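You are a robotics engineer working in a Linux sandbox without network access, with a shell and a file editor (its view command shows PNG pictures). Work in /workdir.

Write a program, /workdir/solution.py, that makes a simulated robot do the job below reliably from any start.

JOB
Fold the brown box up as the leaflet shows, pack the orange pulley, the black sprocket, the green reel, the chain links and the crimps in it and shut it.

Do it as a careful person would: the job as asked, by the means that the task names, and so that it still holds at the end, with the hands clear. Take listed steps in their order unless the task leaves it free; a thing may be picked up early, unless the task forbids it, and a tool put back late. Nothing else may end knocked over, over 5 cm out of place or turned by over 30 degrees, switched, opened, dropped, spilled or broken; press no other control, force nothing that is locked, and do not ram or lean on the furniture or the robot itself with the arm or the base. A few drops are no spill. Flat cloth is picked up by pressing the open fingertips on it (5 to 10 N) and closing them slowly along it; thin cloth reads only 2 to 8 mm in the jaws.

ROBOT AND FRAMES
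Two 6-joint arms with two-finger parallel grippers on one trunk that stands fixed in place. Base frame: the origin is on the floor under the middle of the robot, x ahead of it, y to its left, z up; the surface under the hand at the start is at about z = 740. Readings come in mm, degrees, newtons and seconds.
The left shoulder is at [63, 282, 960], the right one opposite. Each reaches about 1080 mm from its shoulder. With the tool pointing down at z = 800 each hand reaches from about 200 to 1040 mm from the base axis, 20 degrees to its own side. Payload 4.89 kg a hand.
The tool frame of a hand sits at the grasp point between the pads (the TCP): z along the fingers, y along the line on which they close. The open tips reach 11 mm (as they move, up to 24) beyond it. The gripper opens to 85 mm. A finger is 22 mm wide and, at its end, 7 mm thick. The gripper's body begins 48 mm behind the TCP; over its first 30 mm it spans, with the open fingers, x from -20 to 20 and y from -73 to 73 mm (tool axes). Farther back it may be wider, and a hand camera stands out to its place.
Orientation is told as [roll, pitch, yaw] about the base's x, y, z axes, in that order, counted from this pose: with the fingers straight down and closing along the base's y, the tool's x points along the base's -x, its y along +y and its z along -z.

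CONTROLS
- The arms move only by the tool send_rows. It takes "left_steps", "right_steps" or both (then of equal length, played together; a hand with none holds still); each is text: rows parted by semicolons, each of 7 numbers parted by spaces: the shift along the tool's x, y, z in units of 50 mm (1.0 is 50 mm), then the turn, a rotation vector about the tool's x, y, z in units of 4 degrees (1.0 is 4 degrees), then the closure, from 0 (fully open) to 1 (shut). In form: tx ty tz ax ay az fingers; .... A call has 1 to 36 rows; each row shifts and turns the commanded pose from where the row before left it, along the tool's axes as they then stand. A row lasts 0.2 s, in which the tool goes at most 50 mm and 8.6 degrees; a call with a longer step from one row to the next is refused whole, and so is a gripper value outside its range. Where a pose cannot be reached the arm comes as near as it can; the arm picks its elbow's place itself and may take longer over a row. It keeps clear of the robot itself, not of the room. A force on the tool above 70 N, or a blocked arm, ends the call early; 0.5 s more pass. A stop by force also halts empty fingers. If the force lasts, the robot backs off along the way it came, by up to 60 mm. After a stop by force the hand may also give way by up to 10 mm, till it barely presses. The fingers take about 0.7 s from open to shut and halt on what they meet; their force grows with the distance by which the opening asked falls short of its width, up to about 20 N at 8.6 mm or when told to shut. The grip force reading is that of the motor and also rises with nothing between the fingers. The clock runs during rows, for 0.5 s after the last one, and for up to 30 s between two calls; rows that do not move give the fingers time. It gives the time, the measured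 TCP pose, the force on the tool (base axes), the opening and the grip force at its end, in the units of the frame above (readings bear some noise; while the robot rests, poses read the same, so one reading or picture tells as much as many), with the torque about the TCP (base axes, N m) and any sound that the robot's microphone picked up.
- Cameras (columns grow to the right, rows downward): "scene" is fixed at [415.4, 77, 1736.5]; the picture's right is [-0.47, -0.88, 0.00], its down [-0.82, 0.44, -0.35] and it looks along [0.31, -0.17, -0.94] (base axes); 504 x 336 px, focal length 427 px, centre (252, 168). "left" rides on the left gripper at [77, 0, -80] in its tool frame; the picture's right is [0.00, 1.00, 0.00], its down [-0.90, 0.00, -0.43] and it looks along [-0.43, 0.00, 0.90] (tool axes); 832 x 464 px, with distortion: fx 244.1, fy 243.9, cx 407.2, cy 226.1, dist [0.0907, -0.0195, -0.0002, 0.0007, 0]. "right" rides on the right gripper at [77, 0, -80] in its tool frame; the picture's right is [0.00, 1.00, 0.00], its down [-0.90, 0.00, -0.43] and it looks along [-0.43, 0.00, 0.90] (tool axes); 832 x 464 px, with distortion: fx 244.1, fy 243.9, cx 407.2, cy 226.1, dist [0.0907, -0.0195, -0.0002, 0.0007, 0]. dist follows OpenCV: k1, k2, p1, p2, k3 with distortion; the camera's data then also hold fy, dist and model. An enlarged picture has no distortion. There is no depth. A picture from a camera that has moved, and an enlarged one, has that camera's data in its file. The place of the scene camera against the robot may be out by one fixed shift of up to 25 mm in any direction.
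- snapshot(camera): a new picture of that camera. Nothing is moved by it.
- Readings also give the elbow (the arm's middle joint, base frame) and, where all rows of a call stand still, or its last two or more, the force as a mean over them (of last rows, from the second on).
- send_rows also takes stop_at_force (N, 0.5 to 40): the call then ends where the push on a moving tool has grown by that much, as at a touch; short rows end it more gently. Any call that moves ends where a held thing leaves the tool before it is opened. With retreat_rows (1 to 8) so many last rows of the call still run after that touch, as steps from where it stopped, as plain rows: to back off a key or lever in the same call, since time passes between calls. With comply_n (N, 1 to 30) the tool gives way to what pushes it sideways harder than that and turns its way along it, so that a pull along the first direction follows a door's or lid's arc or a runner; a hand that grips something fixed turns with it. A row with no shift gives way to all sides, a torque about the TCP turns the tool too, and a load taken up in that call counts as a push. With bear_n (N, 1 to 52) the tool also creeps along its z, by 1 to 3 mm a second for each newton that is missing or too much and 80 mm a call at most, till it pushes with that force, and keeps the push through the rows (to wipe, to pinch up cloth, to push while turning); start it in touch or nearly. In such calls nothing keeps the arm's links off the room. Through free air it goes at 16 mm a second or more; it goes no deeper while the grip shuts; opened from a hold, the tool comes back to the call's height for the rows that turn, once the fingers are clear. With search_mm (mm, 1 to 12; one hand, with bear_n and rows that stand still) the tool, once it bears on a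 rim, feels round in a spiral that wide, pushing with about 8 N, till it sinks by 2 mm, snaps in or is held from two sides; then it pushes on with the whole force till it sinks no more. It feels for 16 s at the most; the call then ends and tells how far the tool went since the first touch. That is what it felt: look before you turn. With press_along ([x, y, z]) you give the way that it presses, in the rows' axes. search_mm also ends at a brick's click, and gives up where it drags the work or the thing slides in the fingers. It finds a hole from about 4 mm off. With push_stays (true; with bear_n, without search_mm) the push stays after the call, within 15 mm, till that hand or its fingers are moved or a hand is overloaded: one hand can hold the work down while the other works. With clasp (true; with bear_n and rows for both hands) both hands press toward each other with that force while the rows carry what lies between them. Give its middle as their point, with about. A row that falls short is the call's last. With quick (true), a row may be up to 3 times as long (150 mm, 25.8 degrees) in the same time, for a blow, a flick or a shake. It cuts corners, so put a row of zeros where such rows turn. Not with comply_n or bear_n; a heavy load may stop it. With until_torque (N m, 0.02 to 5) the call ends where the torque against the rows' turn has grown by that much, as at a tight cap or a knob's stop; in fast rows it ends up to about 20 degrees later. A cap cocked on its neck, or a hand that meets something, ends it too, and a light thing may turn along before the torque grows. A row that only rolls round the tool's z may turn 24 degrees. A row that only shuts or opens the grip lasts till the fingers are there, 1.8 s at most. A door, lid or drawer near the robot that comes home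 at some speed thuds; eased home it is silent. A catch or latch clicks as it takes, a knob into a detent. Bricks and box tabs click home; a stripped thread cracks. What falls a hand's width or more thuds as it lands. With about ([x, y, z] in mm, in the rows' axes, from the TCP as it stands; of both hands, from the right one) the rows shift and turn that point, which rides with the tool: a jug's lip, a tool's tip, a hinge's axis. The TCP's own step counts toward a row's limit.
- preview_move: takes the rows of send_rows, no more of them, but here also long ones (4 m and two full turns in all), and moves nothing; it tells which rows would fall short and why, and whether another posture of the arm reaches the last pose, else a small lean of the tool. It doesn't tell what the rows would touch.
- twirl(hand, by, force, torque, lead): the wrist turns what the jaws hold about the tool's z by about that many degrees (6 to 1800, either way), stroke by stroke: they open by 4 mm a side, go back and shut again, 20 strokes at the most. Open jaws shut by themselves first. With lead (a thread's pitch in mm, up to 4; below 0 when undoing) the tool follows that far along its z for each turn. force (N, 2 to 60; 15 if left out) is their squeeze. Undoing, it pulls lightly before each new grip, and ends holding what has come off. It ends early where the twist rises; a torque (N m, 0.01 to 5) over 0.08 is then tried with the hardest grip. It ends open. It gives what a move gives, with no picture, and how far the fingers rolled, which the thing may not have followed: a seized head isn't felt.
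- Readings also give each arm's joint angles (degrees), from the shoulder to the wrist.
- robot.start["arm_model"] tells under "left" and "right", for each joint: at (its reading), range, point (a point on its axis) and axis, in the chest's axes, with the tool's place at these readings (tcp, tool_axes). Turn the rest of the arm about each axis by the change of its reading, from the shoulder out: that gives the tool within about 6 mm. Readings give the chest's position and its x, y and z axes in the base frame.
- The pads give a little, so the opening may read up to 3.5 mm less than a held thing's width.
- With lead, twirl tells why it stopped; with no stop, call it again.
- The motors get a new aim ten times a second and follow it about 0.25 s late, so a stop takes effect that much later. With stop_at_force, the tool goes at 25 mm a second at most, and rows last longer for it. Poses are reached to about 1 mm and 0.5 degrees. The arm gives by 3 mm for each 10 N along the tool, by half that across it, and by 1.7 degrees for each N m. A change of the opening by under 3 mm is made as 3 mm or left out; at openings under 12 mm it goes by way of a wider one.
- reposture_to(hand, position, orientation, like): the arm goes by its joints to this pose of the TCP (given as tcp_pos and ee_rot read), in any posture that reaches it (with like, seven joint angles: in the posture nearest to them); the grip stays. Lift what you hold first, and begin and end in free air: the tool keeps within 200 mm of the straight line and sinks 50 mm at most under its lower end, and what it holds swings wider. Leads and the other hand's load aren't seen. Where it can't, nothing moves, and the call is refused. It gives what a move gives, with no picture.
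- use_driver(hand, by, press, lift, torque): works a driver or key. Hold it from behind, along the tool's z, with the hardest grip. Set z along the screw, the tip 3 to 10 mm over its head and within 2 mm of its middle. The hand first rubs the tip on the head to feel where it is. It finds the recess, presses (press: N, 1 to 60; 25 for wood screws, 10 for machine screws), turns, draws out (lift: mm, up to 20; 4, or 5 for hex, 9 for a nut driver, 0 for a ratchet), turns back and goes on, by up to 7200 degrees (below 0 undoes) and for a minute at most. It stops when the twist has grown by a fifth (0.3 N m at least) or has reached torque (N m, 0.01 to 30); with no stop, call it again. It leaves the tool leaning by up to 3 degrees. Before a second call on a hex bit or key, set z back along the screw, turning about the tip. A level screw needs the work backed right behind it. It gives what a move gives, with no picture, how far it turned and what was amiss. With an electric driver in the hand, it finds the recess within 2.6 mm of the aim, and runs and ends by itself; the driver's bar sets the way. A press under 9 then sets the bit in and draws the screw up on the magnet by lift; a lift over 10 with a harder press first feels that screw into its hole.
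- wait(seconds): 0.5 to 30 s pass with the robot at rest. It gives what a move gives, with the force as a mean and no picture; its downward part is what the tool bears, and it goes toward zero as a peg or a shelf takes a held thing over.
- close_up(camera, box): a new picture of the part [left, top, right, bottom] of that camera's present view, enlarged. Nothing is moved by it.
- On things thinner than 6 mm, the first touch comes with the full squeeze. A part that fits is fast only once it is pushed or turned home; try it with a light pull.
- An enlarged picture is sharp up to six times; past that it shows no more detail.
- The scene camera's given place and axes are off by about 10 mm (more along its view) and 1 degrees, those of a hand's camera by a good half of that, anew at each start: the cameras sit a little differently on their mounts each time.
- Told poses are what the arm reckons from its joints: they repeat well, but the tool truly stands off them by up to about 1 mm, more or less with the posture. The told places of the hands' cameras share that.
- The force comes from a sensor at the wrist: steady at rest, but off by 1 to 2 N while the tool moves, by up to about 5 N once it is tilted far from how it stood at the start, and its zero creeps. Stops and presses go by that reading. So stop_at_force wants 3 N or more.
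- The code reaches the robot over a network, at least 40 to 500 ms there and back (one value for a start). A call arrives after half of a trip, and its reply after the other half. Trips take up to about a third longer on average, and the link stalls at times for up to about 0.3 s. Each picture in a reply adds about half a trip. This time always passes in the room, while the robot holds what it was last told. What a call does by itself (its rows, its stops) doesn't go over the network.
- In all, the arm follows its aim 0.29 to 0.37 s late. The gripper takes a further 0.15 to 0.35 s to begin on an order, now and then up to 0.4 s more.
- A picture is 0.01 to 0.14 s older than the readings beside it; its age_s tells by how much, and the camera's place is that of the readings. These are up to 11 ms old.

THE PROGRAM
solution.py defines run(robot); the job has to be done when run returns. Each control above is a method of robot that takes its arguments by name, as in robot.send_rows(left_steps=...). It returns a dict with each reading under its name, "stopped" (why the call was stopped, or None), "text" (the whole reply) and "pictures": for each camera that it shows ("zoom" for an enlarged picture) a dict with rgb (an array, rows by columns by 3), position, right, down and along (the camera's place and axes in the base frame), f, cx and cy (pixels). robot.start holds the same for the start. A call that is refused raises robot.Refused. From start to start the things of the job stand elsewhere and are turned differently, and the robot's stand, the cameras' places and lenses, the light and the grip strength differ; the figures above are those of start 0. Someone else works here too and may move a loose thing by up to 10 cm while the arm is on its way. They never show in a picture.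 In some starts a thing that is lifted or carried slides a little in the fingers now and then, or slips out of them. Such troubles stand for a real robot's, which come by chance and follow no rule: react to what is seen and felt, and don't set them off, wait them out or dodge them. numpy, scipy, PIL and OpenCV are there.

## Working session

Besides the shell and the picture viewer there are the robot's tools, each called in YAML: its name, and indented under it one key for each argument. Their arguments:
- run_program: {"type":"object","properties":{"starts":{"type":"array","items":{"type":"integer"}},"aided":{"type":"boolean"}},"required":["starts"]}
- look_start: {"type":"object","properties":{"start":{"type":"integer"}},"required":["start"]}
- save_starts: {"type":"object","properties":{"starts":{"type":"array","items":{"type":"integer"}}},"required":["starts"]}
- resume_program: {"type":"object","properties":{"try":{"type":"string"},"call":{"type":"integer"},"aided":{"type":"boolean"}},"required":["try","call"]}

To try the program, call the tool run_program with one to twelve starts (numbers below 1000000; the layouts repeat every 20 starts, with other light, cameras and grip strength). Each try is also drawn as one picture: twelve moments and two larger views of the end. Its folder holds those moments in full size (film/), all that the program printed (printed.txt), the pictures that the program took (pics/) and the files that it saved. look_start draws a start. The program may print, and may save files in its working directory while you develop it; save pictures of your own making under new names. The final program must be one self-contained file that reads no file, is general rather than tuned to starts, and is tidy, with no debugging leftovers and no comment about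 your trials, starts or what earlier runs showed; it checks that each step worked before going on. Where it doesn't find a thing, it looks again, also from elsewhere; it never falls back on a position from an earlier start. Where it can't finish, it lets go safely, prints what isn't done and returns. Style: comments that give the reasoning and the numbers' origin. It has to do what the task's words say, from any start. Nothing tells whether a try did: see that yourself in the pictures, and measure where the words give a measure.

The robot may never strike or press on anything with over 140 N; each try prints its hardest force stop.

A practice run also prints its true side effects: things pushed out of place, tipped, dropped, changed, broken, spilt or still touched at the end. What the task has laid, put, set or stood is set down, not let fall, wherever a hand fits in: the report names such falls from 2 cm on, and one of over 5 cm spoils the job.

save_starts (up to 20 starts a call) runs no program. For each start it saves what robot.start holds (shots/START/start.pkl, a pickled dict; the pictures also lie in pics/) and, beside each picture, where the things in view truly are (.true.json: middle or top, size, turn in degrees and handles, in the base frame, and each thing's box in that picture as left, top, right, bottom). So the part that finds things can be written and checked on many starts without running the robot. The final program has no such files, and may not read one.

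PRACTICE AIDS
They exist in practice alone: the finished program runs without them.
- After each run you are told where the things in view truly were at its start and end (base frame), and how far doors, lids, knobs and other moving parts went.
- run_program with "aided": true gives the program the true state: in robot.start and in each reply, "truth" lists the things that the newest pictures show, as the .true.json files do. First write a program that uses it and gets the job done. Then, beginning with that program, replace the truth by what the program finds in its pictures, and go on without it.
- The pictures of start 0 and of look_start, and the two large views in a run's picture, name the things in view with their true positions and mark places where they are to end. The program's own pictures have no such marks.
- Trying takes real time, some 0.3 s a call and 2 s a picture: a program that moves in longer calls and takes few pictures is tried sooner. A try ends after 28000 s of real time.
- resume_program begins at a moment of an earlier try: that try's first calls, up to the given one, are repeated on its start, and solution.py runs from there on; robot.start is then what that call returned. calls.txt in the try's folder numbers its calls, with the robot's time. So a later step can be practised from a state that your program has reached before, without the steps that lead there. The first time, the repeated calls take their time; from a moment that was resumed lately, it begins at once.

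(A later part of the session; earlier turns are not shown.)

```bash
cd /workdir; for s in 309 311 306; do echo "#### $s"; sed -n '/pack/,$p' runs/084_start$s/printed.txt | cut -c1-190 | head -130; done | head -330
```

```text
#### 309
== pack call 239 t 608
    242 out pull(35,265,10) e0.4 spro(73,184,10) e0.5 reel(119,263,10) e1.3 link(164,182,10) e0.6 y1 crim(212,262,10) e1.5 y-2
    245 out pull(33,265,10) e1.9
   carry orange pulley lean 15 way 75 from [ 33. 265.  15.]
   SLIP orange pulley [42. 86. 74.]
  257 l (133, 0) [534.3 -47.6   1.7] err [-1.7 -0.5  0.4] 
    257 in
  259 l (137, 0) [535.1 -47.6   1.4] err [-0.9 -0.5  0. ] nbe 86/92 bw 41/42
    259 in
  261 l (104, 0) [534.8 -47.5   1.5] err [-1.1 -0.4  0.2] 
    261 in
    263 out spro(75,186,10) e0.2 reel(122,264,10) e0.9 link(167,184,10) e1.9 y-1 crim(215,263,10) e3.1 y-3
    265 out pull(52,119,0) e0.8 spro(76,186,10) e0.6 reel(122,265,10) e1.1 link(167,184,10) e2.2 y-6 crim(218,265,10) e6.3 y-6
    268 out pull(51,118,0) e1.6 spro(74,185,10) e0.9 link(164,183,10) e1.0 y1
   carry orange pulley lean 15 way 15 from [ 51. 118.   5.]
  276 l (68, 0) [534.1 -48.7   1.5] err [-1.9 -1.4  0. ] nbe 86/92
   -> True
  283 l (149, 0) [534.6 -47.7   1.7] err [-1.4 -0.6  0.4] 
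    283 in pull(46,-24,3) e0.5
    285 out spro(75,186,10) e0.5 reel(122,264,10) e1.4 link(168,182,10) e2.2 y1 crim(215,262,10) e1.7 y-2
    288 out spro(75,186,10) e0.8
   carry black sprocket lean 15 way 75 from [ 75. 186.  18.]
   SLIP black sprocket [ 40. 128.  74.]
  300 l (142, 0) [534.3 -48.4   1.5] err [-1.6 -0.5  0.2] 
    300 in pull(46,-24,3) e0.8
  302 l (135, 0) [535.2 -48.1   1.2] err [-0.8 -0.1 -0.1] 
    302 in pull(46,-24,3) e0.7
  304 l (114, 0) [534.7 -48.6   1.4] err [-1.3 -0.7  0. ] 
    304 in pull(46,-24,3) e0.6
    306 out reel(121,265,10) e1.0 link(166,185,10) e1.7 y-0 crim(214,265,10) e2.8 y-2
    308 out reel(121,266,10) e1.0 link(166,185,10) e1.7 y-7 crim(217,267,10) e6.2 y-6
    310 out reel(122,267,10) e0.7 link(166,185,10) e1.4 y-1 crim(214,267,10) e3.5 y-2
    312 out reel(121,266,10) e0.8 link(168,184,10) e3.4 y4
    314 out link(165,185,10) e0.8 y-0 crim(213,264,10) e1.3 y2
    316 out reel(122,267,10) e1.4 link(166,186,10) e1.9 y2 crim(213,268,10) e4.2 y0
  318 l (144, 0) [534.7 -48.2   1.5] err [-1.3 -0.4  0.2] 
    318 in pull(47,-24,3) e0.3
  320 l (146, 0) [535.  -48.5   1.3] err [-1.1 -0.4 -0. ] 
    320 in pull(46,-23,3) e1.0
  322 l (114, 0) [534.9 -48.6   1.4] err [-1.1 -0.7  0.1] 
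    322 in pull(46,-24,3) e0.7
    324 out reel(120,265,10) e1.4 link(165,184,10) e0.9 y1 crim(213,263,10) e1.1 y4
    326 out reel(121,265,10) e1.2 link(167,185,10) e2.0 y-0 crim(215,264,10) e3.5 y-2
    328 out reel(121,265,10) e1.3 link(165,184,10) e0.8 y1 crim(212,263,10) e0.8 y-2
    330 out reel(120,266,10) e1.8 link(166,184,10) e1.8 y0
    332 out reel(121,266,10) e0.6 link(164,184,10) e0.5 y-2 crim(212,263,10) e1.0 y-0
    334 out
  336 l (139, 0) [534.6 -48.4   1.6] err [-1.4 -0.6  0.3] 
    336 in pull(46,-24,3) e0.5
  338 l (145, 0) [534.9 -48.4   1.2] err [-1.1 -0.3 -0.1] 
    338 in pull(45,-23,3) e1.3
  340 l (114, 0) [534.8 -48.6   1.4] err [-1.2 -0.7  0.1] 
    340 in pull(46,-24,3) e0.7
    342 out reel(121,266,10) e0.6 link(166,186,10) e1.7 y-0 crim(213,265,10) e2.4 y-1
    344 out spro(41,105,0) e2.1 reel(121,267,10) e1.5 link(167,185,10) e2.0 y-3 crim(217,267,10) e6.7 y-2
    347 out link(164,184,10) e1.1 y-0
  349 l (144, 0) [534.7 -48.3   1.5] err [-1.3 -0.5  0.2] 
    349 in pull(46,-24,3) e0.6
  351 l (125, 0) [535.2 -48.2   1.2] err [-0.8 -0.2 -0.1] fbe 100/94
    351 in pull(45,-24,3) e1.1
  353 l (116, 0) [534.5 -48.5   1.4] err [-1.5 -0.6  0.1] 
    353 in pull(46,-24,3) e0.8
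    355 out reel(121,266,10) e1.3 link(164,185,10) e0.6 y-1 crim(212,263,10) e0.2 y1
    357 out reel(120,265,10) e2.0 link(165,184,10) e0.4 y3 crim(213,264,10) e1.3 y-3
    359 out link(164,184,10) e0.7 y1
    361 out spro FLIPPED(37,111,0) e9.3 reel(120,267,10) e2.0 crim(214,263,10) e1.9 y2
    364 out link(164,184,10) e0.9 y0
  366 l (144, 0) [534.9 -48.4   1.4] err [-1.1 -0.6  0.1] 
    366 in pull(46,-24,3) e0.6
  368 l (145, 0) [534.9 -48.4   1.2] err [-1.1 -0.3 -0.1] 
    368 in pull(46,-24,3) e1.1
  370 l (114, 0) [534.8 -48.6   1.4] err [-1.2 -0.7  0.1] 
    370 in pull(46,-24,3) e0.6
    372 out reel(121,266,10) e1.1 link(166,185,10) e1.8 y1 crim(213,265,10) e2.1 y-1
    374 out spro LUMP(19,100,0) e22.2 y-83 reel(120,265,10) e2.2 link(168,185,10) e3.2 y-5
    377 out
  379 l (144, 0) [534.6 -48.3   1.5] err [-1.3 -0.4  0.2] 
    379 in pull(46,-24,3) e0.4
  381 l (135, 0) [535.1 -48.3   1.2] err [-1.  -0.2 -0.1] 
    381 in pull(46,-24,3) e0.8
  383 l (114, 0) [535.  -48.4   1.4] err [-1.  -0.6  0. ] 
    383 in pull(46,-24,3) e0.5
    385 out reel(121,265,10) e1.0 link(166,185,10) e1.5 y-0 crim(214,265,10) e2.7 y-3
    387 out spro LUMP(34,102,0) e6.4 y89 reel(121,268,10) e2.0 link(168,186,10) e3.7 y-7 crim(217,267,10) e6.5 y-5
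    390 out
  392 l (143, 0) [534.9 -48.4   1.4] err [-1.1 -0.5  0.1] 
    392 in pull(46,-24,3) e0.5
  394 l (144, 0) [535.2 -48.6   1.2] err [-0.9 -0.4 -0.1] 
    394 in pull(46,-24,3) e1.0
  396 l (113, 0) [534.8 -48.8   1.4] err [-1.1 -0.9  0.1] 
    396 in pull(46,-23,3) e0.5
    398 out reel(120,266,10) e1.4 link(165,184,10) e0.7 y2 crim(212,264,10) e0.9 y2
    400 out reel(120,265,10) e1.5 link(165,185,10) e0.9 y2 crim(215,265,10) e3.1 y-2
    402 out reel(121,265,10) e1.1 link(165,185,10) e0.5 y0 crim(212,264,10) e0.5 y-2
    404 out reel(120,266,10) e1.5 link(168,183,10) e3.7 y-0
    406 out reel(121,266,10) e0.7 link(164,184,10) e0.7 y-2 crim(212,263,10) e1.1 y-1
    408 out
  410 l (143, 0) [534.5 -48.5   1.6] err [-1.4 -0.7  0.3] 
    410 in pull(46,-24,3) e0.5
  412 l (142, 0) [535.1 -48.4   1.3] err [-0.9 -0.3 -0. ] 
    412 in pull(46,-24,3) e0.8
  414 l (115, 0) [535.1 -48.5   1.4] err [-0.9 -0.7  0. ] 
    414 in pull(46,-24,3) e0.4
    416 out reel(121,266,10) e0.4 link(165,186,10) e1.7 y-1 crim(213,266,10) e2.8 y-1
    418 out spro(41,105,0) e2.5 reel(121,268,10) e2.0 link(166,186,10) e2.3 y-2 crim(217,267,10) e7.1 y-2
    421 out spro LUMP(42,110,0) e7.3 y-90 link(163,184,10) e1.3 y-0
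   carry black sprocket lean 15 way 0 from [ 42. 110.   5.]
  429 l (136, 0) [535.8 -50.2   0.7] err [-1.  -1.   0.2] 
   -> True
  436 l (149, 0) [535.6 -49.7   0.9] err [-1.3 -0.6  0.3] 
    436 in pull(46,-24,3) e0.9 spro(-29,-20,3) e0.9
    438 out reel(117,267,10) e1.6 link(164,186,10) e1.9 y0 crim(210,267,10) e1.7 y-1
    441 out reel(118,268,10) e0.3
   carry green reel lean 15 way 75 from [118. 268.  15.]
   SLIP green reel [ 62. 139.  74.]
  453 l (150, 0) [535.2 -49.6   0.9] err [-1.7 -0.5  0.3] 
    453 in pull(46,-24,3) e1.0 spro(-29,-20,3) e0.9
  455 l (140, 0) [536.  -49.5   0.6] err [-0.8 -0.4  0.1] 
    455 in pull(45,-23,3) e1.8 spro(-31,-20,3) e1.4
  457 l (113, 0) [535.7 -49.7   0.8] err [-1.3 -0.6  0.1] 
    457 in pull(46,-23,3) e1.1 spro(-30,-21,3) e0.5
    459 out reel(61,133,0) e1.7 link(163,188,10) e1.7 y-0 crim(210,268,10) e2.7 y-2
    462 out reel(59,133,0) e2.7 link(161,187,10) e1.2 y2
   carry green reel lean 15 way 0 from [ 59. 133.   5.]
  470 l (57, 0) [535.1 -49.7   0.8] err [-1.8 -0.6  0.2] 
   -> True
  477 l (147, 0) [535.3 -49.7   1. ] err [-1.7 -0.5  0.3] 
    477 in pull(46,-24,3) e0.9 spro(-29,-20,3) e1.0 reel(6,18,3) e1.1
    479 out link(164,187,10) e1.1 y0 crim(211,267,10) e2.0 y-1
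    482 out link(163,187,10) e0.6 y1
#### 311
== pack call 225 t 611
    228 out pull(29,267,10) e0.8 spro(69,186,10) e0.2 reel(113,266,10) e0.6 link(160,186,10) e1.1 y-0 crim(206,267,10) e2.5 y-2
    231 out pull(26,266,10) e3.3
   carry orange pulley lean 15 way 75 from [ 26. 266.  15.]
   SLIP orange pulley [ 38. 103.  74.]
  243 l (197, 0) [634.3 -98.2   0.2] err [ 0.2 -0.6 -0. ] 
    243 in
  245 l (136, 0) [634.6 -97.7   0. ] err [ 0.5 -0.1 -0.4] nbe 86/93 bw 42/42
    245 in
  247 l (125, 0) [632.8 -98.2   0.3] err [-1.3 -0.5  0.1] 
    247 in
    249 out spro TIPPED(70,191,10) e4.4 y42 reel(118,267,10) e1.2 link(165,187,10) e1.3 y-1 crim(211,268,10) e2.6 y-3
    251 out reel(118,268,10) e0.7 link(167,188,10) e4.3 y-8 crim(215,270,10) e6.9 y-1
    253 out pull(48,167,10) e1.7 reel(119,269,10) e1.6 link(164,187,10) e0.6 y-2 crim(211,270,10) e3.9 y-3
    256 out pull(48,167,10) e2.2
   carry orange pulley lean 15 way 120 from [ 48. 167.  15.]
  264 l (73, 0) [633.4 -98.8   0.4] err [-0.8 -1.2  0. ] nbe 86/93
   -> True
  271 l (220, 0) [634.1 -98.2   0.2] err [ 0.  -0.6  0. ] 
    271 in pull(41,-24,3) e1.4
    273 out spro(72,188,10) e0.1 reel(117,268,10) e0.4 link(163,187,10) e1.6 y-1 crim(210,268,10) e3.0 y-2
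    276 out spro(71,188,10) e1.1
  284 l (226, 0) [634.1 -98.2   0.2] err [ 0.  -0.5 -0. ] 
    284 in pull(42,-24,3) e0.6
  286 l (128, 0) [634.4 -97.4  -0. ] err [ 0.4  0.2 -0.3] nbe 83/93
    286 in pull(42,-25,3) e0.6
  288 l (126, 0) [632.9 -98.1   0.4] err [-1.2 -0.5  0.1] 
    288 in pull(43,-24,3) e1.3
    290 out spro FLIPPED(61,246,10) e3.6 reel(118,267,10) e0.4 link(166,188,10) e2.8 y-0 crim(212,268,10) e3.2 y-3
    293 out spro FLIPPED(55,245,10) e10.3 reel(118,267,10) e0.5
   carry black sprocket lean 15 way 105 from [ 55. 245.  18.]
   SLIP black sprocket [ 17. 147.  74.]
  305 l (221, 0) [634.3 -98.1   0.2] err [ 0.2 -0.5  0. ] 
    305 in pull(42,-24,3) e1.0
  307 l (128, 0) [634.6 -97.6  -0. ] err [ 0.5  0.  -0.4] nbe 82/93
    307 in pull(42,-25,3) e0.7
  309 l (127, 0) [632.7 -98.2   0.3] err [-1.4 -0.6  0.1] 
    309 in pull(43,-23,3) e1.7
    311 out spro FLIPPED(26,146,0) e4.6 reel(118,268,10) e0.9 link(165,187,10) e1.3 y0 crim(211,267,10) e1.9 y3
   PULL black sprocket 311
  318 l (225, 0) [634.3 -97.8   0.2] err [ 0.2 -0.1 -0. ] 
    318 in pull(42,-24,3) e0.5
  320 l (109, 0) [634.8 -97.5   0.1] err [ 0.8  0.1 -0.2] nbe 82/93
    320 in pull(41,-24,3) e1.3
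  322 l (126, 0) [632.7 -98.2   0.4] err [-1.4 -0.6  0.1] 
    322 in pull(43,-23,3) e1.4
    324 out reel(119,267,10) e0.6 link(164,188,10) e1.3 y-1 crim(211,268,10) e2.9 y-1
    326 out spro TIPPED(22,141,0) e5.5 y53 reel(119,270,10) e2.1 crim(214,271,10) e6.7 y-5
   PULL black sprocket 326
  333 l (223, 0) [634.5 -98.    0.2] err [ 0.4 -0.4 -0. ] 
    333 in pull(42,-24,3) e0.3
  335 l (123, 0) [634.4 -97.5   0.2] err [ 0.4  0.2 -0.1] nbe 82/93
    335 in pull(42,-25,3) e0.5
  337 l (128, 0) [633.2 -98.2   0.3] err [-0.9 -0.5  0.1] 
    337 in pull(43,-24,3) e1.1
    339 out spro FLIPPED(31,140,0) e8.0 reel(118,267,10) e0.3 link(164,186,10) e1.7 y-3 crim(210,266,10) e1.6 y2
    342 out spro FLIPPED(30,138,0) e5.6 link(163,188,10) e0.5 y2
    345 out spro FLIPPED(29,141,0) e8.6 link(163,187,10) e0.5 y3
    348 out spro FLIPPED(29,138,0) e5.8 reel(117,267,10) e1.3 link(163,187,10) e0.3 y1
    351 out spro FLIPPED(29,140,0) e8.2 link(163,187,10) e0.6 y2
  353 l (218, 0) [634.4 -98.1   0.3] err [ 0.3 -0.4  0.1] 
    353 in pull(41,-24,3) e1.4
  355 l (143, 0) [634.5 -97.3  -0. ] err [ 0.4  0.3 -0.4] nbe 82/93
    355 in pull(42,-24,3) e1.3
  357 l (125, 0) [632.7 -98.1   0.3] err [-1.4 -0.5  0.1] 
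    357 in pull(43,-23,3) e1.7
    359 out spro FLIPPED(28,137,0) e5.9 reel(118,267,10) e0.6 link(165,187,10) e1.6 y-0 crim(211,268,10) e2.8 y-1
    362 out spro FLIPPED(29,140,0) e8.4 link(163,187,10) e0.6 y2
    365 out spro FLIPPED(29,137,0) e5.3 reel(118,267,10) e1.2 link(163,187,10) e0.3 y2
    368 out spro FLIPPED(30,141,0) e8.9 link(163,187,10) e0.7 y3
    371 out spro FLIPPED(29,137,0) e5.2 reel(118,267,10) e1.3 link(164,187,10) e0.3 y2
  373 l (221, 0) [634.1 -98.2   0.3] err [-0.  -0.5  0. ] 
    373 in pull(42,-24,3) e1.3
  375 l (131, 0) [634.4 -97.6   0. ] err [ 0.3  0.1 -0.4] nbe 81/93
    375 in pull(41,-24,3) e1.6
  377 l (125, 0) [633.2 -98.3   0.3] err [-0.9 -0.6  0.1] 
    377 in pull(42,-23,3) e1.7
    379 out spro FLIPPED(27,136,0) e4.0 reel(118,267,10) e0.7 link(165,188,10) e1.8 y-0 crim(211,268,10) e3.0 y-3
    382 out spro FLIPPED(29,140,0) e7.9 link(163,186,10) e0.9 y3
    385 out spro FLIPPED(29,138,0) e5.6 reel(117,267,10) e1.3 link(163,187,10) e0.5 y2
    388 out spro FLIPPED(29,140,0) e8.1 link(163,187,10) e0.5 y2
    391 out spro FLIPPED(29,138,0) e5.7 reel(117,267,10) e1.1 link(163,187,10) e0.5 y2
  393 l (223, 0) [634.2 -97.9   0.3] err [ 0.1 -0.3  0. ] 
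    393 in pull(42,-24,3) e0.5
  395 l (131, 0) [634.5 -97.5   0. ] err [ 0.4  0.1 -0.4] nbe 81/93
    395 in pull(42,-24,3) e0.8
  397 l (125, 0) [632.6 -98.2   0.3] err [-1.5 -0.6  0.1] 
    397 in pull(43,-23,3) e1.6
    399 out spro FLIPPED(29,139,0) e7.5 reel(118,268,10) e0.7 link(165,187,10) e1.2 y0 crim(212,267,10) e2.8 y3
    402 out spro FLIPPED(30,141,0) e8.7 link(164,186,10) e0.8 y3
    405 out spro FLIPPED(29,138,0) e6.0 reel(118,267,10) e1.4 link(163,187,10) e0.4 y1
    408 out spro FLIPPED(29,140,0) e8.0 link(164,186,10) e1.0 y2
    411 out link(163,188,10) e0.5 y2
  413 l (219, 0) [634.3 -98.1   0.3] err [ 0.2 -0.5  0. ] 
    413 in pull(42,-24,3) e0.3
  415 l (135, 0) [634.6 -97.5   0.1] err [ 0.5  0.2 -0.3] nbe 81/93
    415 in pull(41,-23,3) e1.6
  417 l (125, 0) [633.  -98.1   0.3] err [-1.1 -0.5  0.1] 
    417 in pull(43,-23,3) e1.5
    419 out reel(118,267,10) e0.3 link(165,188,10) e1.8 y-1 crim(211,269,10) e2.9 y-2
    421 out spro FLIPPED(24,130,0) e6.3 reel(119,269,10) e1.7 crim(213,271,10) e5.9 y-5
    424 out spro FLIPPED(29,140,0) e8.4 link(163,186,10) e0.9 y3
    427 out spro FLIPPED(29,138,0) e5.6 reel(118,267,10) e1.0 link(163,187,10) e0.3 y2
    430 out spro FLIPPED(29,140,0) e8.1 link(163,187,10) e0.6 y2
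    433 out spro FLIPPED(29,138,0) e6.3 reel(118,267,10) e1.0 link(163,188,10) e0.7 y2
  435 l (218, 0) [634.2 -98.    0.3] err [ 0.1 -0.4  0. ] 
    435 in pull(41,-24,3) e1.6
  437 l (135, 0) [634.6 -97.4   0. ] err [ 0.5  0.2 -0.4] nbe 81/93
    437 in pull(42,-24,3) e0.7
  439 l (124, 0) [632.8 -98.1   0.4] err [-1.3 -0.4  0.1] 
    439 in pull(43,-23,3) e1.6
    441 out spro FLIPPED(31,140,0) e8.3 reel(118,267,10) e0.4 link(164,186,10) e1.6 y-2 crim(210,266,10) e1.5 y1
    444 out spro FLIPPED(30,137,0) e5.5 reel(118,266,10) e1.5 link(163,187,10) e0.1 y1
    447 out spro FLIPPED(29,140,0) e8.3 link(164,186,10) e1.0 y3
    450 out spro FLIPPED(29,137,0) e5.6 reel(118,267,10) e1.1 link(164,188,10) e0.6 y2
    453 out spro FLIPPED(30,140,0) e8.6 link(164,186,10) e0.7 y3
  455 l (224, 0) [634.3 -97.8   0.2] err [ 0.2 -0.2 -0. ] 
    455 in pull(42,-24,3) e0.4
  457 l (147, 0) [634.2 -97.5   0. ] err [ 0.1  0.1 -0.4] nbe 79/93
    457 in pull(42,-25,3) e0.9
  459 l (125, 0) [633.2 -98.    0.3] err [-0.9 -0.4  0.1] 
    459 in pull(43,-23,3) e1.3
Stopped: the black sprocket cannot be packed. Not done: pack, shut lid.
  462 end [633.2 -98.    0.3] err [-1.  -0.4  0.1] 
calls 462 t 1034.7 cpu 70
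                                                                                                                                                                                              
#### 306
== pack call 240 t 675
    243 out pull(31,270,10) e1.2 spro(70,190,10) e0.8 reel(115,269,10) e1.0 link(161,189,10) e0.6 y-0 crim(206,270,10) e1.5 y-1
    246 out pull(29,270,10) e1.8
   carry orange pulley lean 15 way 75 from [ 29. 270.  15.]
   SLIP orange pulley [ 37. 143.  74.]
  258 l (141, 0) [ 633.7 -100.1    0.2] err [-1.3  0.7  0.2] flap 117/85
    258 in
  260 l (120, 0) [ 634.6 -100.1    0.1] err [-0.4  0.8  0.1] flap 118/85 nbe 86/94 bw 43/43
    260 in
  262 l (119, 0) [ 633.7 -100.     0. ] err [-1.3  0.9  0. ] flap 118/85
    262 in
    264 out pull(39,138,0) e0.2 spro(71,191,10) e0.7 reel(116,270,10) e1.0 link(161,191,10) e1.0 y-1 crim(207,271,10) e1.5 y-4
    267 out pull(40,136,0) e2.0 spro(72,191,10) e0.8 link(161,190,10) e0.5 y2
   carry orange pulley lean 15 way 0 from [ 40. 136.   5.]
  275 l (65, 0) [ 633.8 -100.5    0.1] err [-1.2  0.2  0.1] nbe 86/94
   -> True
  282 l (142, 0) [ 633.7 -100.     0.1] err [-1.3  0.9  0.1] flap 127/85
    282 in pull(44,-22,3) e0.9
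    284 out spro(71,191,10) e0.8 reel(116,270,10) e1.1 link(162,190,10) e0.8 y-0 crim(208,270,10) e1.2 y-3
    287 out spro(71,191,10) e1.5
   carry black sprocket lean 15 way 75 from [ 71. 191.  18.]
   SLIP black sprocket [10. 82. 74.]
  299 l (141, 0) [ 633.6 -100.3    0.1] err [-1.4  0.6  0.1] flap 128/85
    299 in pull(44,-22,3) e0.6
  301 l (105, 0) [ 635.5 -100.    -0.1] err [ 0.5  0.9 -0.1] flap 128/85 nbe 87/94
    301 in pull(42,-22,3) e1.1
  303 l (112, 0) [ 633.6 -100.3    0. ] err [-1.4  0.6  0. ] flap 128/85
    303 in pull(43,-22,3) e1.2
    305 out reel(116,271,10) e0.7 link(161,191,10) e0.9 y3 crim(208,272,10) e2.0 y-3
    307 out spro(16,126,0) e5.3 link(162,191,10) e1.0 y1
    310 out spro FLIPPED(11,125,0) e0.4 link(162,191,10) e0.8 y1
   carry black sprocket lean 15 way 15 from [ 11. 125.   8.]
  318 l (168, 0) [ 634.4 -101.    -0.1] err [-0.6 -0.3 -0.1] nbe 87/94
   -> True
  325 l (143, 0) [ 633.9 -100.3    0.1] err [-1.1  0.6  0.1] flap 130/85
    325 in pull(44,-22,3) e0.9 spro(-47,-23,3) e1.9
    327 out reel(116,271,10) e1.1 link(162,191,10) e0.7 y-0 crim(208,271,10) e1.7 y-1
    330 out reel(116,271,10) e1.3
   carry green reel lean 15 way 75 from [116. 271.  15.]
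   SLIP green reel [ 76. 164.  74.]
   > 336 ['transfer:1545', 'carry:1687'] stopped in row 6 (left hand): the held thing left the tool; the commanded pose is now the 
  340 l (142, 0) [ 633.3 -100.4    0.2] err [-1.7  0.5  0.2] flap 130/85
    340 in pull(44,-22,3) e0.6 spro(-47,-23,3) e1.8
  342 l (104, 0) [ 634.7 -100.1    0. ] err [-0.3  0.9  0. ] flap 130/85
    342 in pull(43,-22,3) e1.2 spro(-50,-28,3) e3.7
  344 l (118, 0) [ 633.6 -100.4    0.1] err [-1.4  0.5  0.1] flap 130/85
    344 in pull(43,-22,3) e1.0
    346 out reel(86,193,10) e1.1 link(162,191,10) e0.8 y-1 crim(208,271,10) e1.9 y-4
    349 out reel(86,193,10) e0.8
   carry green reel lean 15 way 105 from [ 86. 193.  15.]
  357 l (158, 1) [ 635.  -101.    -0.1] err [-0.  -0.2 -0.1] 
   -> True
  364 l (141, 0) [ 633.7 -100.3    0.2] err [-1.3  0.6  0.2] flap 131/85
    364 in pull(44,-22,3) e1.0 spro FLIPPED(-48,-22,3) e1.8 reel(-2,-41,3) e1.5
    366 out link(163,190,10) e1.1 y0 crim(209,271,10) e1.8 y-2
    369 out link(163,191,10) e1.2 y0
   carry chain links lean 15 way 90 from [163. 191.  15.]
   SLIP chain links [52. 60. 74.]
  381 l (143, 0) [ 633.5 -100.6    0.2] err [-1.5  0.3  0.2] flap 131/85
    381 in pull(43,-22,3) e1.6 spro FLIPPED(-49,-22,3) e1.7 reel(-2,-41,3) e1.5
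  383 l (120, 0) [635.4 -99.9   0. ] err [0.4 1.2 0. ] flap 131/85
    383 in pull(42,-23,3) e1.3 spro(-51,-27,3) e3.2 reel(-2,-42,3) e1.1 link(57,12,3) e5.3 y10
   PULL chain links 383
  390 l (142, 0) [ 633.7 -100.5    0.2] err [-1.3  0.3  0.2] flap 130/85
    390 in pull(43,-22,3) e1.5 spro FLIPPED(-48,-22,3) e1.5 reel(-1,-41,3) e1.3
  392 l (105, 0) [ 635.  -100.3    0.1] err [-0.   0.7  0.1] flap 130/85
    392 in pull(43,-24,3) e0.6 spro(-51,-27,3) e3.8 reel(-2,-42,3) e1.1 link(55,14,3) e4.5 y9
   PULL chain links 392
  399 l (143, 0) [ 633.8 -100.2    0.2] err [-1.2  0.7  0.2] flap 130/85
    399 in pull(43,-23,3) e1.0 spro FLIPPED(-49,-22,3) e1.8 reel(-2,-41,3) e1.8 link(57,20,3) e6.1 y6
   PULL chain links 399
```

```bash
cd /workdir; for d in runs/07[5-9]_* runs/08[1-4]_*; do f=$d/printed.txt; grep -q "== shut_lid" $f && echo "$d $(sed -n '/== shut_lid/,$p' $f | grep -E ' l \(' | tail -1 | cut -c1-200)"; done | tail -40; grep -n "def locate" -A25 dev/dbg.py | head -50
```

```text
runs/079_start1001   362 l (274, 0) [ 635.  -102.5    0. ] err [ 1.1 -1.3  0.1] lid 88/92 nw 88/88 flap 88/88 nbe 83/93
runs/079_start1029   364 l (274, 0) [534.  -49.6   1.1] err [-0.9 -0.4 -0.2] lid 88/92 nw 88/88 flap 88/88 nbe 83/93
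runs/079_start1033   353 l (259, 0) [586.5 -96.7   1. ] err [0.4 0.7 0.1] lid 88/92 nw 88/88 flap 88/88
runs/079_start1060   366 l (260, 0) [635.1 -97.   -0.1] err [ 0.  -0.2  0.5] lid 88/92 nw 88/88 flap 88/88 nbe 83/92
runs/079_start1062   354 l (282, 0) [ 735.6 -101.2    1.9] err [0.6 1.1 0.3] lid 88/92 nw 88/88 flap 88/88 nbe 83/95
runs/079_start17   366 l (246, 0) [633.5 -99.4  -0.5] err [-0.7 -1.  -0.1] lid 88/92 nw 88/88 flap 88/88
runs/079_start206   367 l (247, 0) [ 632.8 -100.2   -0.3] err [-0.2 -1.8  0.1] lid 88/92 nw 88/88 flap 88/88 nbe 98/92 bw 91/90
runs/079_start5   352 l (281, 0) [ 635.5 -102.     0.4] err [-0.4 -1.3 -0. ] lid 88/92 nw 88/88 flap 88/88
runs/082_start17   502 l (245, 0) [ 632.3 -103.3    0.5] err [-0.5 -1.1 -0. ] lid 88/92 nw 88/88 flap 88/88 bw 91/90
runs/083_start300   462 l (265, 0) [ 637.  -100.3    0.1] err [0.9 0.5 0. ] lid 88/92 nw 88/88 flap 88/88 nbe 84/92
runs/083_start301   586 l (280, 0) [634.3 -98.8   0.2] err [1.3 1.  0.1] lid 88/92 nw 88/88 flap 88/88
runs/083_start304   457 l (280, 0) [ 634.9 -100.7   -1.8] err [-0.  -0.5  0.3] lid 88/92 nw 88/88 flap 88/88
runs/083_start307   552 l (271, 0) [534.1 -49.1   2.4] err [ 0.1 -0.3  0.3] lid 88/92 nw 88/88 flap 88/88
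runs/084_start303   498 l (272, 0) [633.6 -99.5   2.3] err [ 0.7 -0.7  0.2] lid 88/92 nw 88/88 flap 88/88
runs/084_start308   542 l (255, 0) [ 584.  -104.4   -0.5] err [-1.  -1.2 -0.5] lid 89/89 flap 88/90
runs/084_start310   623 l (280, 0) [ 634.9 -101.6    0.6] err [ 0.8 -0.2 -0.3] lid 87/92 nw 88/88 flap 88/88 nbe 83/94
runs/084_start312   540 l (276, 0) [ 634.6 -106.    -0.5] err [-0.2 -0.4 -0.2] lid 88/92 nw 88/88 flap 88/88 nbe 82/92
64:def locate(self,hand,*a,**k):
65-    P=self.robot; pre=dict(frame=self.hands.frame.pose.copy(),angles=dict(self.angles),doubts=dict(self.doubts),mounts=dict(self.mounts))
66-    fit=_locate(self,hand,*a,**k)
67-    report(self,'%s %s%s'%(hand[0],fit.tallies[0],'' if fit.sound() else ' UNSOUND %s'%fit.sigma[:3]))
68-    P.log.append(dict(n=P.n,hand=hand,pic=P.pic[hand],truth=P.truth,**pre)); return fit
69-Job.locate=locate
70-_see=Job.see_parts
71-def see_parts(self,view,inside=False):
72-    P=self.robot; seen=_see(self,view,inside); T={t['name']:t for t in P.truth}; out=[]
73-    for n in PARTS:
74-        if n in seen:
75-            s=self.sightings[n]; t=T.get(n); f=self.hands.frame.from_base(s.foot)
76-            out.append('%s%s(%.0f,%.0f,%.0f)%s'%(n.split()[-1][:4],(' LUMP' if s.shape is LUMP else ('',' TIPPED',' FLIPPED')[PARTS[n].shapes.index(s.shape)]) if s.shape in PARTS[n].shapes else '?',*f,'' if not t else ' e%.1f'%np.linalg.norm(s.foot[:2]-t['centre'][:2])+(' y%.0f'%wrap(s.yaw-t['yaw'],180) if s.shape.ways is not ANY_WAY else '')))
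77-    print('    %d'%P.n,'in' if inside else 'out',*out)
78-    if not P.log or P.log[-1]['n']!=P.n: P.log.append(dict(n=P.n,hand=LEFT,pic=P.pic[LEFT],truth=P.truth,mounts=dict(self.mounts),frame=self.hands.frame.pose.copy(),angles=dict(self.angles),doubts={}))
79-    return seen
80-Job.see_parts=see_parts
81-_steps=Job.steps
82-def steps(self):
83-    P=self.robot; P.job=self; out=[]; todo=_steps(self); names=[s.__name__ for s in todo]
84-    if STATE:
85-        d=eval(STATE,globals(),{'inf':np.inf}); d.pop('handicaps',0); vars(self.hands).update(d.pop('_h')); vars(self).update(d)
86-    todo=todo[names.index(FIRST or names[0]):names.index(LAST or names[-1])+1]
87-    for s in todo:
88-        def w(s=s):
89-            open('state_%s.txt'%s.__name__,'w').write('%d\n%s'%(P.n,_state(self)))
```

```bash
cd /workdir; for d in runs/08[1-4]_*; do grep -B2 "carry" $d/printed.txt | grep -E "TIPPED|LUMP" | cut -c1-140 | sed "s|^|$d|"; done; cat dev/dbg.py
```

```text
runs/083_start300    382 in pull(47,-23,3) e1.7 spro(-49,-23,3) e1.6 reel(-1,-38,3) e1.5 link TIPPED(10,45,3) e1.6 y-0
runs/083_start300    422 out crim TIPPED(-3,114,0) e2.1 y-1
runs/083_start300    425 out crim TIPPED(-3,114,0) e1.4 y1
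runs/083_start301    546 out crim TIPPED(-25,126,0) e1.3 y2
runs/083_start301    549 out crim TIPPED(-25,127,0) e2.7 y1
runs/083_start306    374 out spro TIPPED(57,127,0) reel(119,281,10) link(161,199,10) crim(210,276,10)
runs/083_start306    377 out spro TIPPED(59,128,0)
runs/083_start307    321 out spro TIPPED(40,116,0) e1.7 y-78 link(171,181,10) e0.9 y1
runs/083_start307    324 out spro TIPPED(42,116,0) e2.5 y-88
runs/084_start308    439 out link TIPPED(92,122,0) e8.1 y89 crim(212,272,10) e3.7 y-3
runs/084_start308    442 out link TIPPED(93,122,0) e8.3 y-89
runs/084_start309    421 out spro LUMP(42,110,0) e7.3 y-90 link(163,184,10) e1.3 y-0


# ======================= DEBUG (dev only)
import pickle as _pk, time as _time, traceback as _tb
np.set_printoptions(precision=1,suppress=True,linewidth=250)
TN={'front wall':'front wall','wall top':'ridge','inner wall':'inner wall','back wall':'back wall','lid':'lid','lid flap':'flap'}
for _a,_b in (('left','far'),('right','near')):
    for _c,_d in (('side','side'),('front ear','front ear'),('back ear','back ear'),('lid wing','wing')): TN[_a+' '+_c]=_b+' '+_d
def _ab(n): return ''.join(w[0] for w in n.split()) if ' ' in n else n
def true_pose(truths):
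    T={t['name']:t for t in truths}; ang={TN[k[10:]]:t['now'] for k,t in T.items() if 'now' in t and k[10:] in TN}
    M={'':(0,0),' left side':(89,0),' right side':(-89,0),' back wall':(0,-81.5),' front wall':(0,81.5)}
    if abs(ang.get('back wall',9))<1: M[' lid']=(0,-130.3)
    if abs(ang.get('back wall',9))<1 and abs(ang.get('lid',9))<1: M.update({' lid flap':(0,-283)})
    A=[];B=[]
    for k,m in M.items():
        t=T.get('brown box'+k)
        if t: A.append(m); B.append(t.get('pivot',t['centre'])[:2])
    if len(A)<2: return None,ang
    A=np.array(A,float);B=np.array(B); a=A-A.mean(0); c=B-B.mean(0)
    yaw=np.degrees(np.arctan2((a[:,0]*c[:,1]-a[:,1]*c[:,0]).sum(),(a*c).sum()))
    o=B.mean(0)-turn(UP,yaw)[:2,:2]@A.mean(0); return np.r_[o,yaw],ang
class Proxy:
    def __init__(s,r): s.r=r; s.start=r.start; s.Refused=r.Refused; s.n=CALL0; s.t=0; s.truth=r.start.get('truth',[]); s.log=[]; s.trace=open('trace.txt','w'); s.job=None; s.tp0=0; s.seen={}; s.seen2={}
    def __getattr__(s,k):
        f=getattr(s.r,k)
        def g(**kw):
            if k=='preview_move': s.n+=1; return f(**kw)
            r=f(**kw); s.n+=1; s.t=r.get('time',s.t)
            where=' '.join('%s:%d'%(f.name,f.lineno) for f in _tb.extract_stack() if 'solution' in f.filename and f.name not in('g','run','call','_run','w','move','go','shift','wait'))
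            if k in('snapshot','close_up'): s.truth=r.get('truth',[]); s.pic=r['pictures']
            else:
                h=None if 'left_steps' in kw and 'right_steps' in kw else 'left' if 'left_steps' in kw else 'right' if 'right_steps' in kw else None
                H=s.job.hands; old=H.reading; H.reading=r
                txt=' '.join('%s tip %s aim %s F %s w %.1f g %.0f'%(x[0],H.pose(x).tip,H.aimed(x).tip,H.force(x),H.opening(x),r[x+'_grasp_force']) for x in([h] if h else (LEFT,RIGHT))); H.reading=old
                ex=[l[:90] for l in r['text'].split('\n') if l and not l.startswith(('time','left_','right_','chest','left joints','right joints','stops so','truth'))]
                tp,ta=true_pose(r.get('truth',[]))
                if tp is not None and (abs(tp-getattr(s,'tp0',0))>(1.5,1.5,.7)).any(): s.tp0=tp; txt+=' BOX%s'%tp
                ch={n:a for n,a in ta.items() if abs(s.seen2.get(n,0)-a)>=1.5}; s.seen2.update(ch)
                s.trace.write('%d t%.0f %s | %s %s %s\n'%(s.n,s.t,' '.join(where.split()[-2:]),txt,' '.join('%s=%.0f'%(_ab(n),a) for n,a in ch.items()),[e[:60] for e in ex] or '')); s.trace.flush()
                for l in ex:
                    if 'as much as was asked' not in l and 'changed by as' not in l: print('   >',s.n,where.split()[-2:],l)
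            return r
        return g
def _state(job):
    d=dict(vars(job)); d.pop('robot'); h=d.pop('hands'); d['_h']={k:v for k,v in vars(h).items() if k not in('robot','reading')}
    def enc(v):
        if isinstance(v,Frame): return 'Frame(*%r)'%[float(x) for x in v.pose]
        if isinstance(v,Board): return 'Board(%s)'%enc(v.frame)
        if isinstance(v,np.ndarray): return 'np.array(%r)'%v.tolist()
        if isinstance(v,dict): return '{'+','.join('%r:%s'%(k,enc(x)) for k,x in v.items())+'}'
        if isinstance(v,tuple): return '('+''.join(enc(x)+',' for x in v)+')'
        if isinstance(v,list): return '['+''.join(enc(x)+',' for x in v)+']'
        if isinstance(v,np.generic): return repr(v.item())
        if hasattr(v,'__dict__'): return '_mk(%s,%s)'%(type(v).__name__,enc(vars(v)))
        return repr(v)
    return enc(d)
def _mk(c,d): o=c.__new__(c); o.__dict__.update(d); return o
def report(job,tag):
    P=job.robot; tp,ta=true_pose(P.truth)
    ch={n:a for n,a in ta.items() if abs(P.seen.get(n,0)-a)>=1.5 or abs(job.angles.get(n,0)-a)>6}; P.seen.update(ch)
    print('  %d %s'%(P.n,tag),job.hands.frame.pose,'' if tp is None else 'err %s'%(job.hands.frame.pose-tp),' '.join('%s %.0f/%.0f'%(_ab(n),job.angles.get(n,0),a) for n,a in ch.items()) if ta else ' '.join('%s %.0f'%(_ab(n),job.angles[n]) for n in job.doubts))
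_locate=Job.locate
def locate(self,hand,*a,**k):
    P=self.robot; pre=dict(frame=self.hands.frame.pose.copy(),angles=dict(self.angles),doubts=dict(self.doubts),mounts=dict(self.mounts))
    fit=_locate(self,hand,*a,**k)
    report(self,'%s %s%s'%(hand[0],fit.tallies[0],'' if fit.sound() else ' UNSOUND %s'%fit.sigma[:3]))
    P.log.append(dict(n=P.n,hand=hand,pic=P.pic[hand],truth=P.truth,**pre)); return fit
Job.locate=locate
_see=Job.see_parts
def see_parts(self,view,inside=False):
    P=self.robot; seen=_see(self,view,inside); T={t['name']:t for t in P.truth}; out=[]
    for n in PARTS:
        if n in seen:
            s=self.sightings[n]; t=T.get(n); f=self.hands.frame.from_base(s.foot)
            out.append('%s%s(%.0f,%.0f,%.0f)%s'%(n.split()[-1][:4],(' LUMP' if s.shape is LUMP else ('',' TIPPED',' FLIPPED')[PARTS[n].shapes.index(s.shape)]) if s.shape in PARTS[n].shapes else '?',*f,'' if not t else ' e%.1f'%np.linalg.norm(s.foot[:2]-t['centre'][:2])+(' y%.0f'%wrap(s.yaw-t['yaw'],180) if s.shape.ways is not ANY_WAY else '')))
    print('    %d'%P.n,'in' if inside else 'out',*out)
    if not P.log or P.log[-1]['n']!=P.n: P.log.append(dict(n=P.n,hand=LEFT,pic=P.pic[LEFT],truth=P.truth,mounts=dict(self.mounts),frame=self.hands.frame.pose.copy(),angles=dict(self.angles),doubts={}))
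    return seen
Job.see_parts=see_parts
_steps=Job.steps
def steps(self):
    P=self.robot; P.job=self; out=[]; todo=_steps(self); names=[s.__name__ for s in todo]
    if STATE:
        d=eval(STATE,globals(),{'inf':np.inf}); d.pop('handicaps',0); vars(self.hands).update(d.pop('_h')); vars(self).update(d)
    todo=todo[names.index(FIRST or names[0]):names.index(LAST or names[-1])+1]
    for s in todo:
        def w(s=s):
            open('state_%s.txt'%s.__name__,'w').write('%d\n%s'%(P.n,_state(self)))
            print('== %s call %d t %.0f'%(s.__name__,P.n,P.t)); s()
        w.__name__=s.__name__; out.append(w)
    nxt=names.index(todo[-1].__name__)+1
    if nxt<len(names):
        def end(): open('state_%s.txt'%names[nxt],'w').write('%d\n%s'%(P.n,_state(self))); print('== next %s call %d'%(names[nxt],P.n))
        out.append(end)
    return out
Job.steps=steps
_run=run
def run(robot):
    global CALL0,STATE,FIRST,LAST
    CALL0,STATE,FIRST,LAST=RESUME[min(RESUME,key=lambda t:abs(t-robot.start.get('time',0)))]
    P=Proxy(robot); t0=_time.process_time()
    try: _run(P)
    except Exception: print(_tb.format_exc()[-1500:])
    if P.truth:
        P.snapshot(camera='scene'); report(P.job,'end')
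    print('calls',P.n,'t',P.t,'cpu %.0f'%(_time.process_time()-t0)); _pk.dump(P.log,open('log.pkl','wb')); print(' '*4000)
```

```bash
cd /workdir; cat dev/t14.py; sed -n '/== shut_lid/,$p' runs/084_start308/printed.txt | cut -c1-200; sed -n '/== shut_lid/,$p' runs/084_start310/printed.txt | cut -c1-200;  tail -42 runs/084_start308/trace.txt | cut -c1-200 | tail -12; ls runs/084_start308/pics | tail -5
```

```text
"""replay the survey from a run's saved pictures"""
import sys,glob,json,numpy as np,cv2
from PIL import Image
s=''.join(open(f).read() for f in sorted(glob.glob('/workdir/src/*.py')))
exec(s)
def load(run):
    out=[]
    for f in sorted(glob.glob('/workdir/runs/%s/pics/*.json'%run)):
        n=f.split('/')[-1][:-5]
        if n.startswith('000') or 'true' in n: continue
        d=json.load(open(f)); d['rgb']=np.array(Image.open(f[:-5]+'.png').convert('RGB'))
        out.append((n,n.split('_')[1],d))
    return out
if __name__=='__main__':
  for run in sys.argv[1:]:
    P=load(run)
    views=[View(h,d,np.zeros(6)) for n,h,d in P[:9]]
    x,y=640,-230
    fit=Fit([views[0]],search_box(views[0],Frame(x+60,y+60,0),{},220,45),{},{},{RIGHT:np.zeros(6)})
    print(run,'first',fit.agrees(),fit.frame.pose.round(1),fit.tallies)
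    fit=Fit(views,fit.frame,{},{},{LEFT:np.zeros(6),RIGHT:np.zeros(6)})
    print(' all',fit.sound(),fit.frame.pose.round(1),fit.tallies,fit.sigma[:3].round(2))
    e,b=map_table(views,fit.frame)
    print(' edge',e,b and b.frame.pose.round(1))
== shut_lid call 502 t 1058
  504 l (163, 0) [ 582.6 -101.    -0. ] err [-1.4 -0.2 -0.1] 
  522 l (250, 0) [ 583.8 -102.6   -0.4] err [-0.4 -1.3  0. ] nw 88/87 lid 84/84 flap 88/92 nbe 92/89
  524 l (129, 7) [ 583.4 -101.6   -0.5] err [-0.6 -0.4  0.2] lid 43/84 nw 67/87
  542 l (255, 0) [ 584.  -104.4   -0.5] err [-1.  -1.2 -0.5] lid 89/89 flap 88/90
The box is folded, packed and shut.
  545 end [ 584.  -104.4   -0.5] err [-0.8 -1.  -0.2] bw 88/87 fbe 95/89
calls 545 t 1221.2 cpu 57
                                                                                                                                                                                                        
== shut_lid call 603 t 1623
  605 l (172, 0) [633.5 -99.5   0.8] err [ 0.5  1.3 -0.4] 
  623 l (280, 0) [ 634.9 -101.6    0.6] err [ 0.8 -0.2 -0.3] lid 87/92 nw 88/88 flap 88/88 nbe 83/94
The box is folded, packed and shut.
  626 end [ 634.9 -101.6    0.6] err [ 0.9 -0.2 -0.2] nbe 83/94 bw 91/91
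calls 626 t 1716.7 cpu 95
                                                                                                                                                                                                        
532 t1177 bring_lid_down:1608 tuck_wings:1593 | r tip [-30.9  21.7 113.6] aim [-31.   22.3 111.9] F [-0.1 -0.  -0.5] w 0.0 g 16  
533 t1180 shut_lid:1635 bring_lid_down:1608 | r tip [-30.7  36.4  74.1] aim [-31.   37.2  72.7] F [ 0.9  0.5 -0.3] w 0.0 g 15  
534 t1182 bring_lid_down:1610 let_up:838 | l tip [ 9.6 78.1 66.2] aim [ 9.8 78.6 75.6] F [-0.6  0.1  0.1] w 0.0 g 16  
535 t1184 shut_lid:1635 bring_lid_down:1611 | l tip [ 10.2 150.5 100. ] aim [ 10. 150. 100.] F [-0.1  0.2  0.6] w 0.0 g 15  
536 t1186 shut_lid:1635 bring_lid_down:1613 | r tip [-30.1  37.6  61.2] aim [-31.   39.4  45.6] F [0.3 0.  2.7] w 0.0 g 10 lid=90 ['stopped in row 9 (right hand): the force on the tool changed']
537 t1197 shut_lid:1635 bring_lid_down:1614 | l tip [ 10.  150.3 100.1] aim [ 10.2 150.5 100. ] F [-0.3 -0.5 -0.1] w 0.0 g 16 r tip [-30.1  37.6  61.3] aim [-30.1  37.6  61.2] F [-0.   0.1  2.6] w 0.0
538 t1199 shut_lid:1635 bring_lid_down:1615 | r tip [-31.3  17.7 160.2] aim [-30.1  17.6 161.2] F [-0.   0.9 -0.2] w 0.0 g 16  
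539 t1203 bring_lid_down:1616 park:978 | r tip [-120.4 -259.8  218.7] aim [-120. -260.  220.] F [ 0.9  0.2 -1.1] w 0.0 g 16  
540 t1214 shut_lid:1636 lid_is_shut:1621 | l tip [ 10.  150.3 100.1] aim [ 10.2 150.5 100. ] F [ 0.  -0.4 -0.1] w 0.0 g 16 r tip [-120.4 -259.7  218.7] aim [-120.4 -259.8  218.7] F [0.  0.  0.3] w 0.0
541 t1217 gauge:932 look:919 | l tip [-59.6  19.6 140.3] aim [-60.  20. 140.] F [ 0.2 -1.3  0.9] w 0.0 g 15  
543 t1219 withdraw:1649 let_up:838 | l tip [-60.5  23.  184.4] aim [-60.2  22.4 185. ] F [ 0.6 -0.2 -0.1] w 0.0 g 16  
544 t1221 withdraw:1649 let_up:838 | r tip [-120.3 -257.   243.9] aim [-120.5 -257.1  243.7] F [-0.2 -0.   0. ] w 0.0 g 16  
581_left.png
600_left.json
600_left.png
603_scene.json
603_scene.png
```

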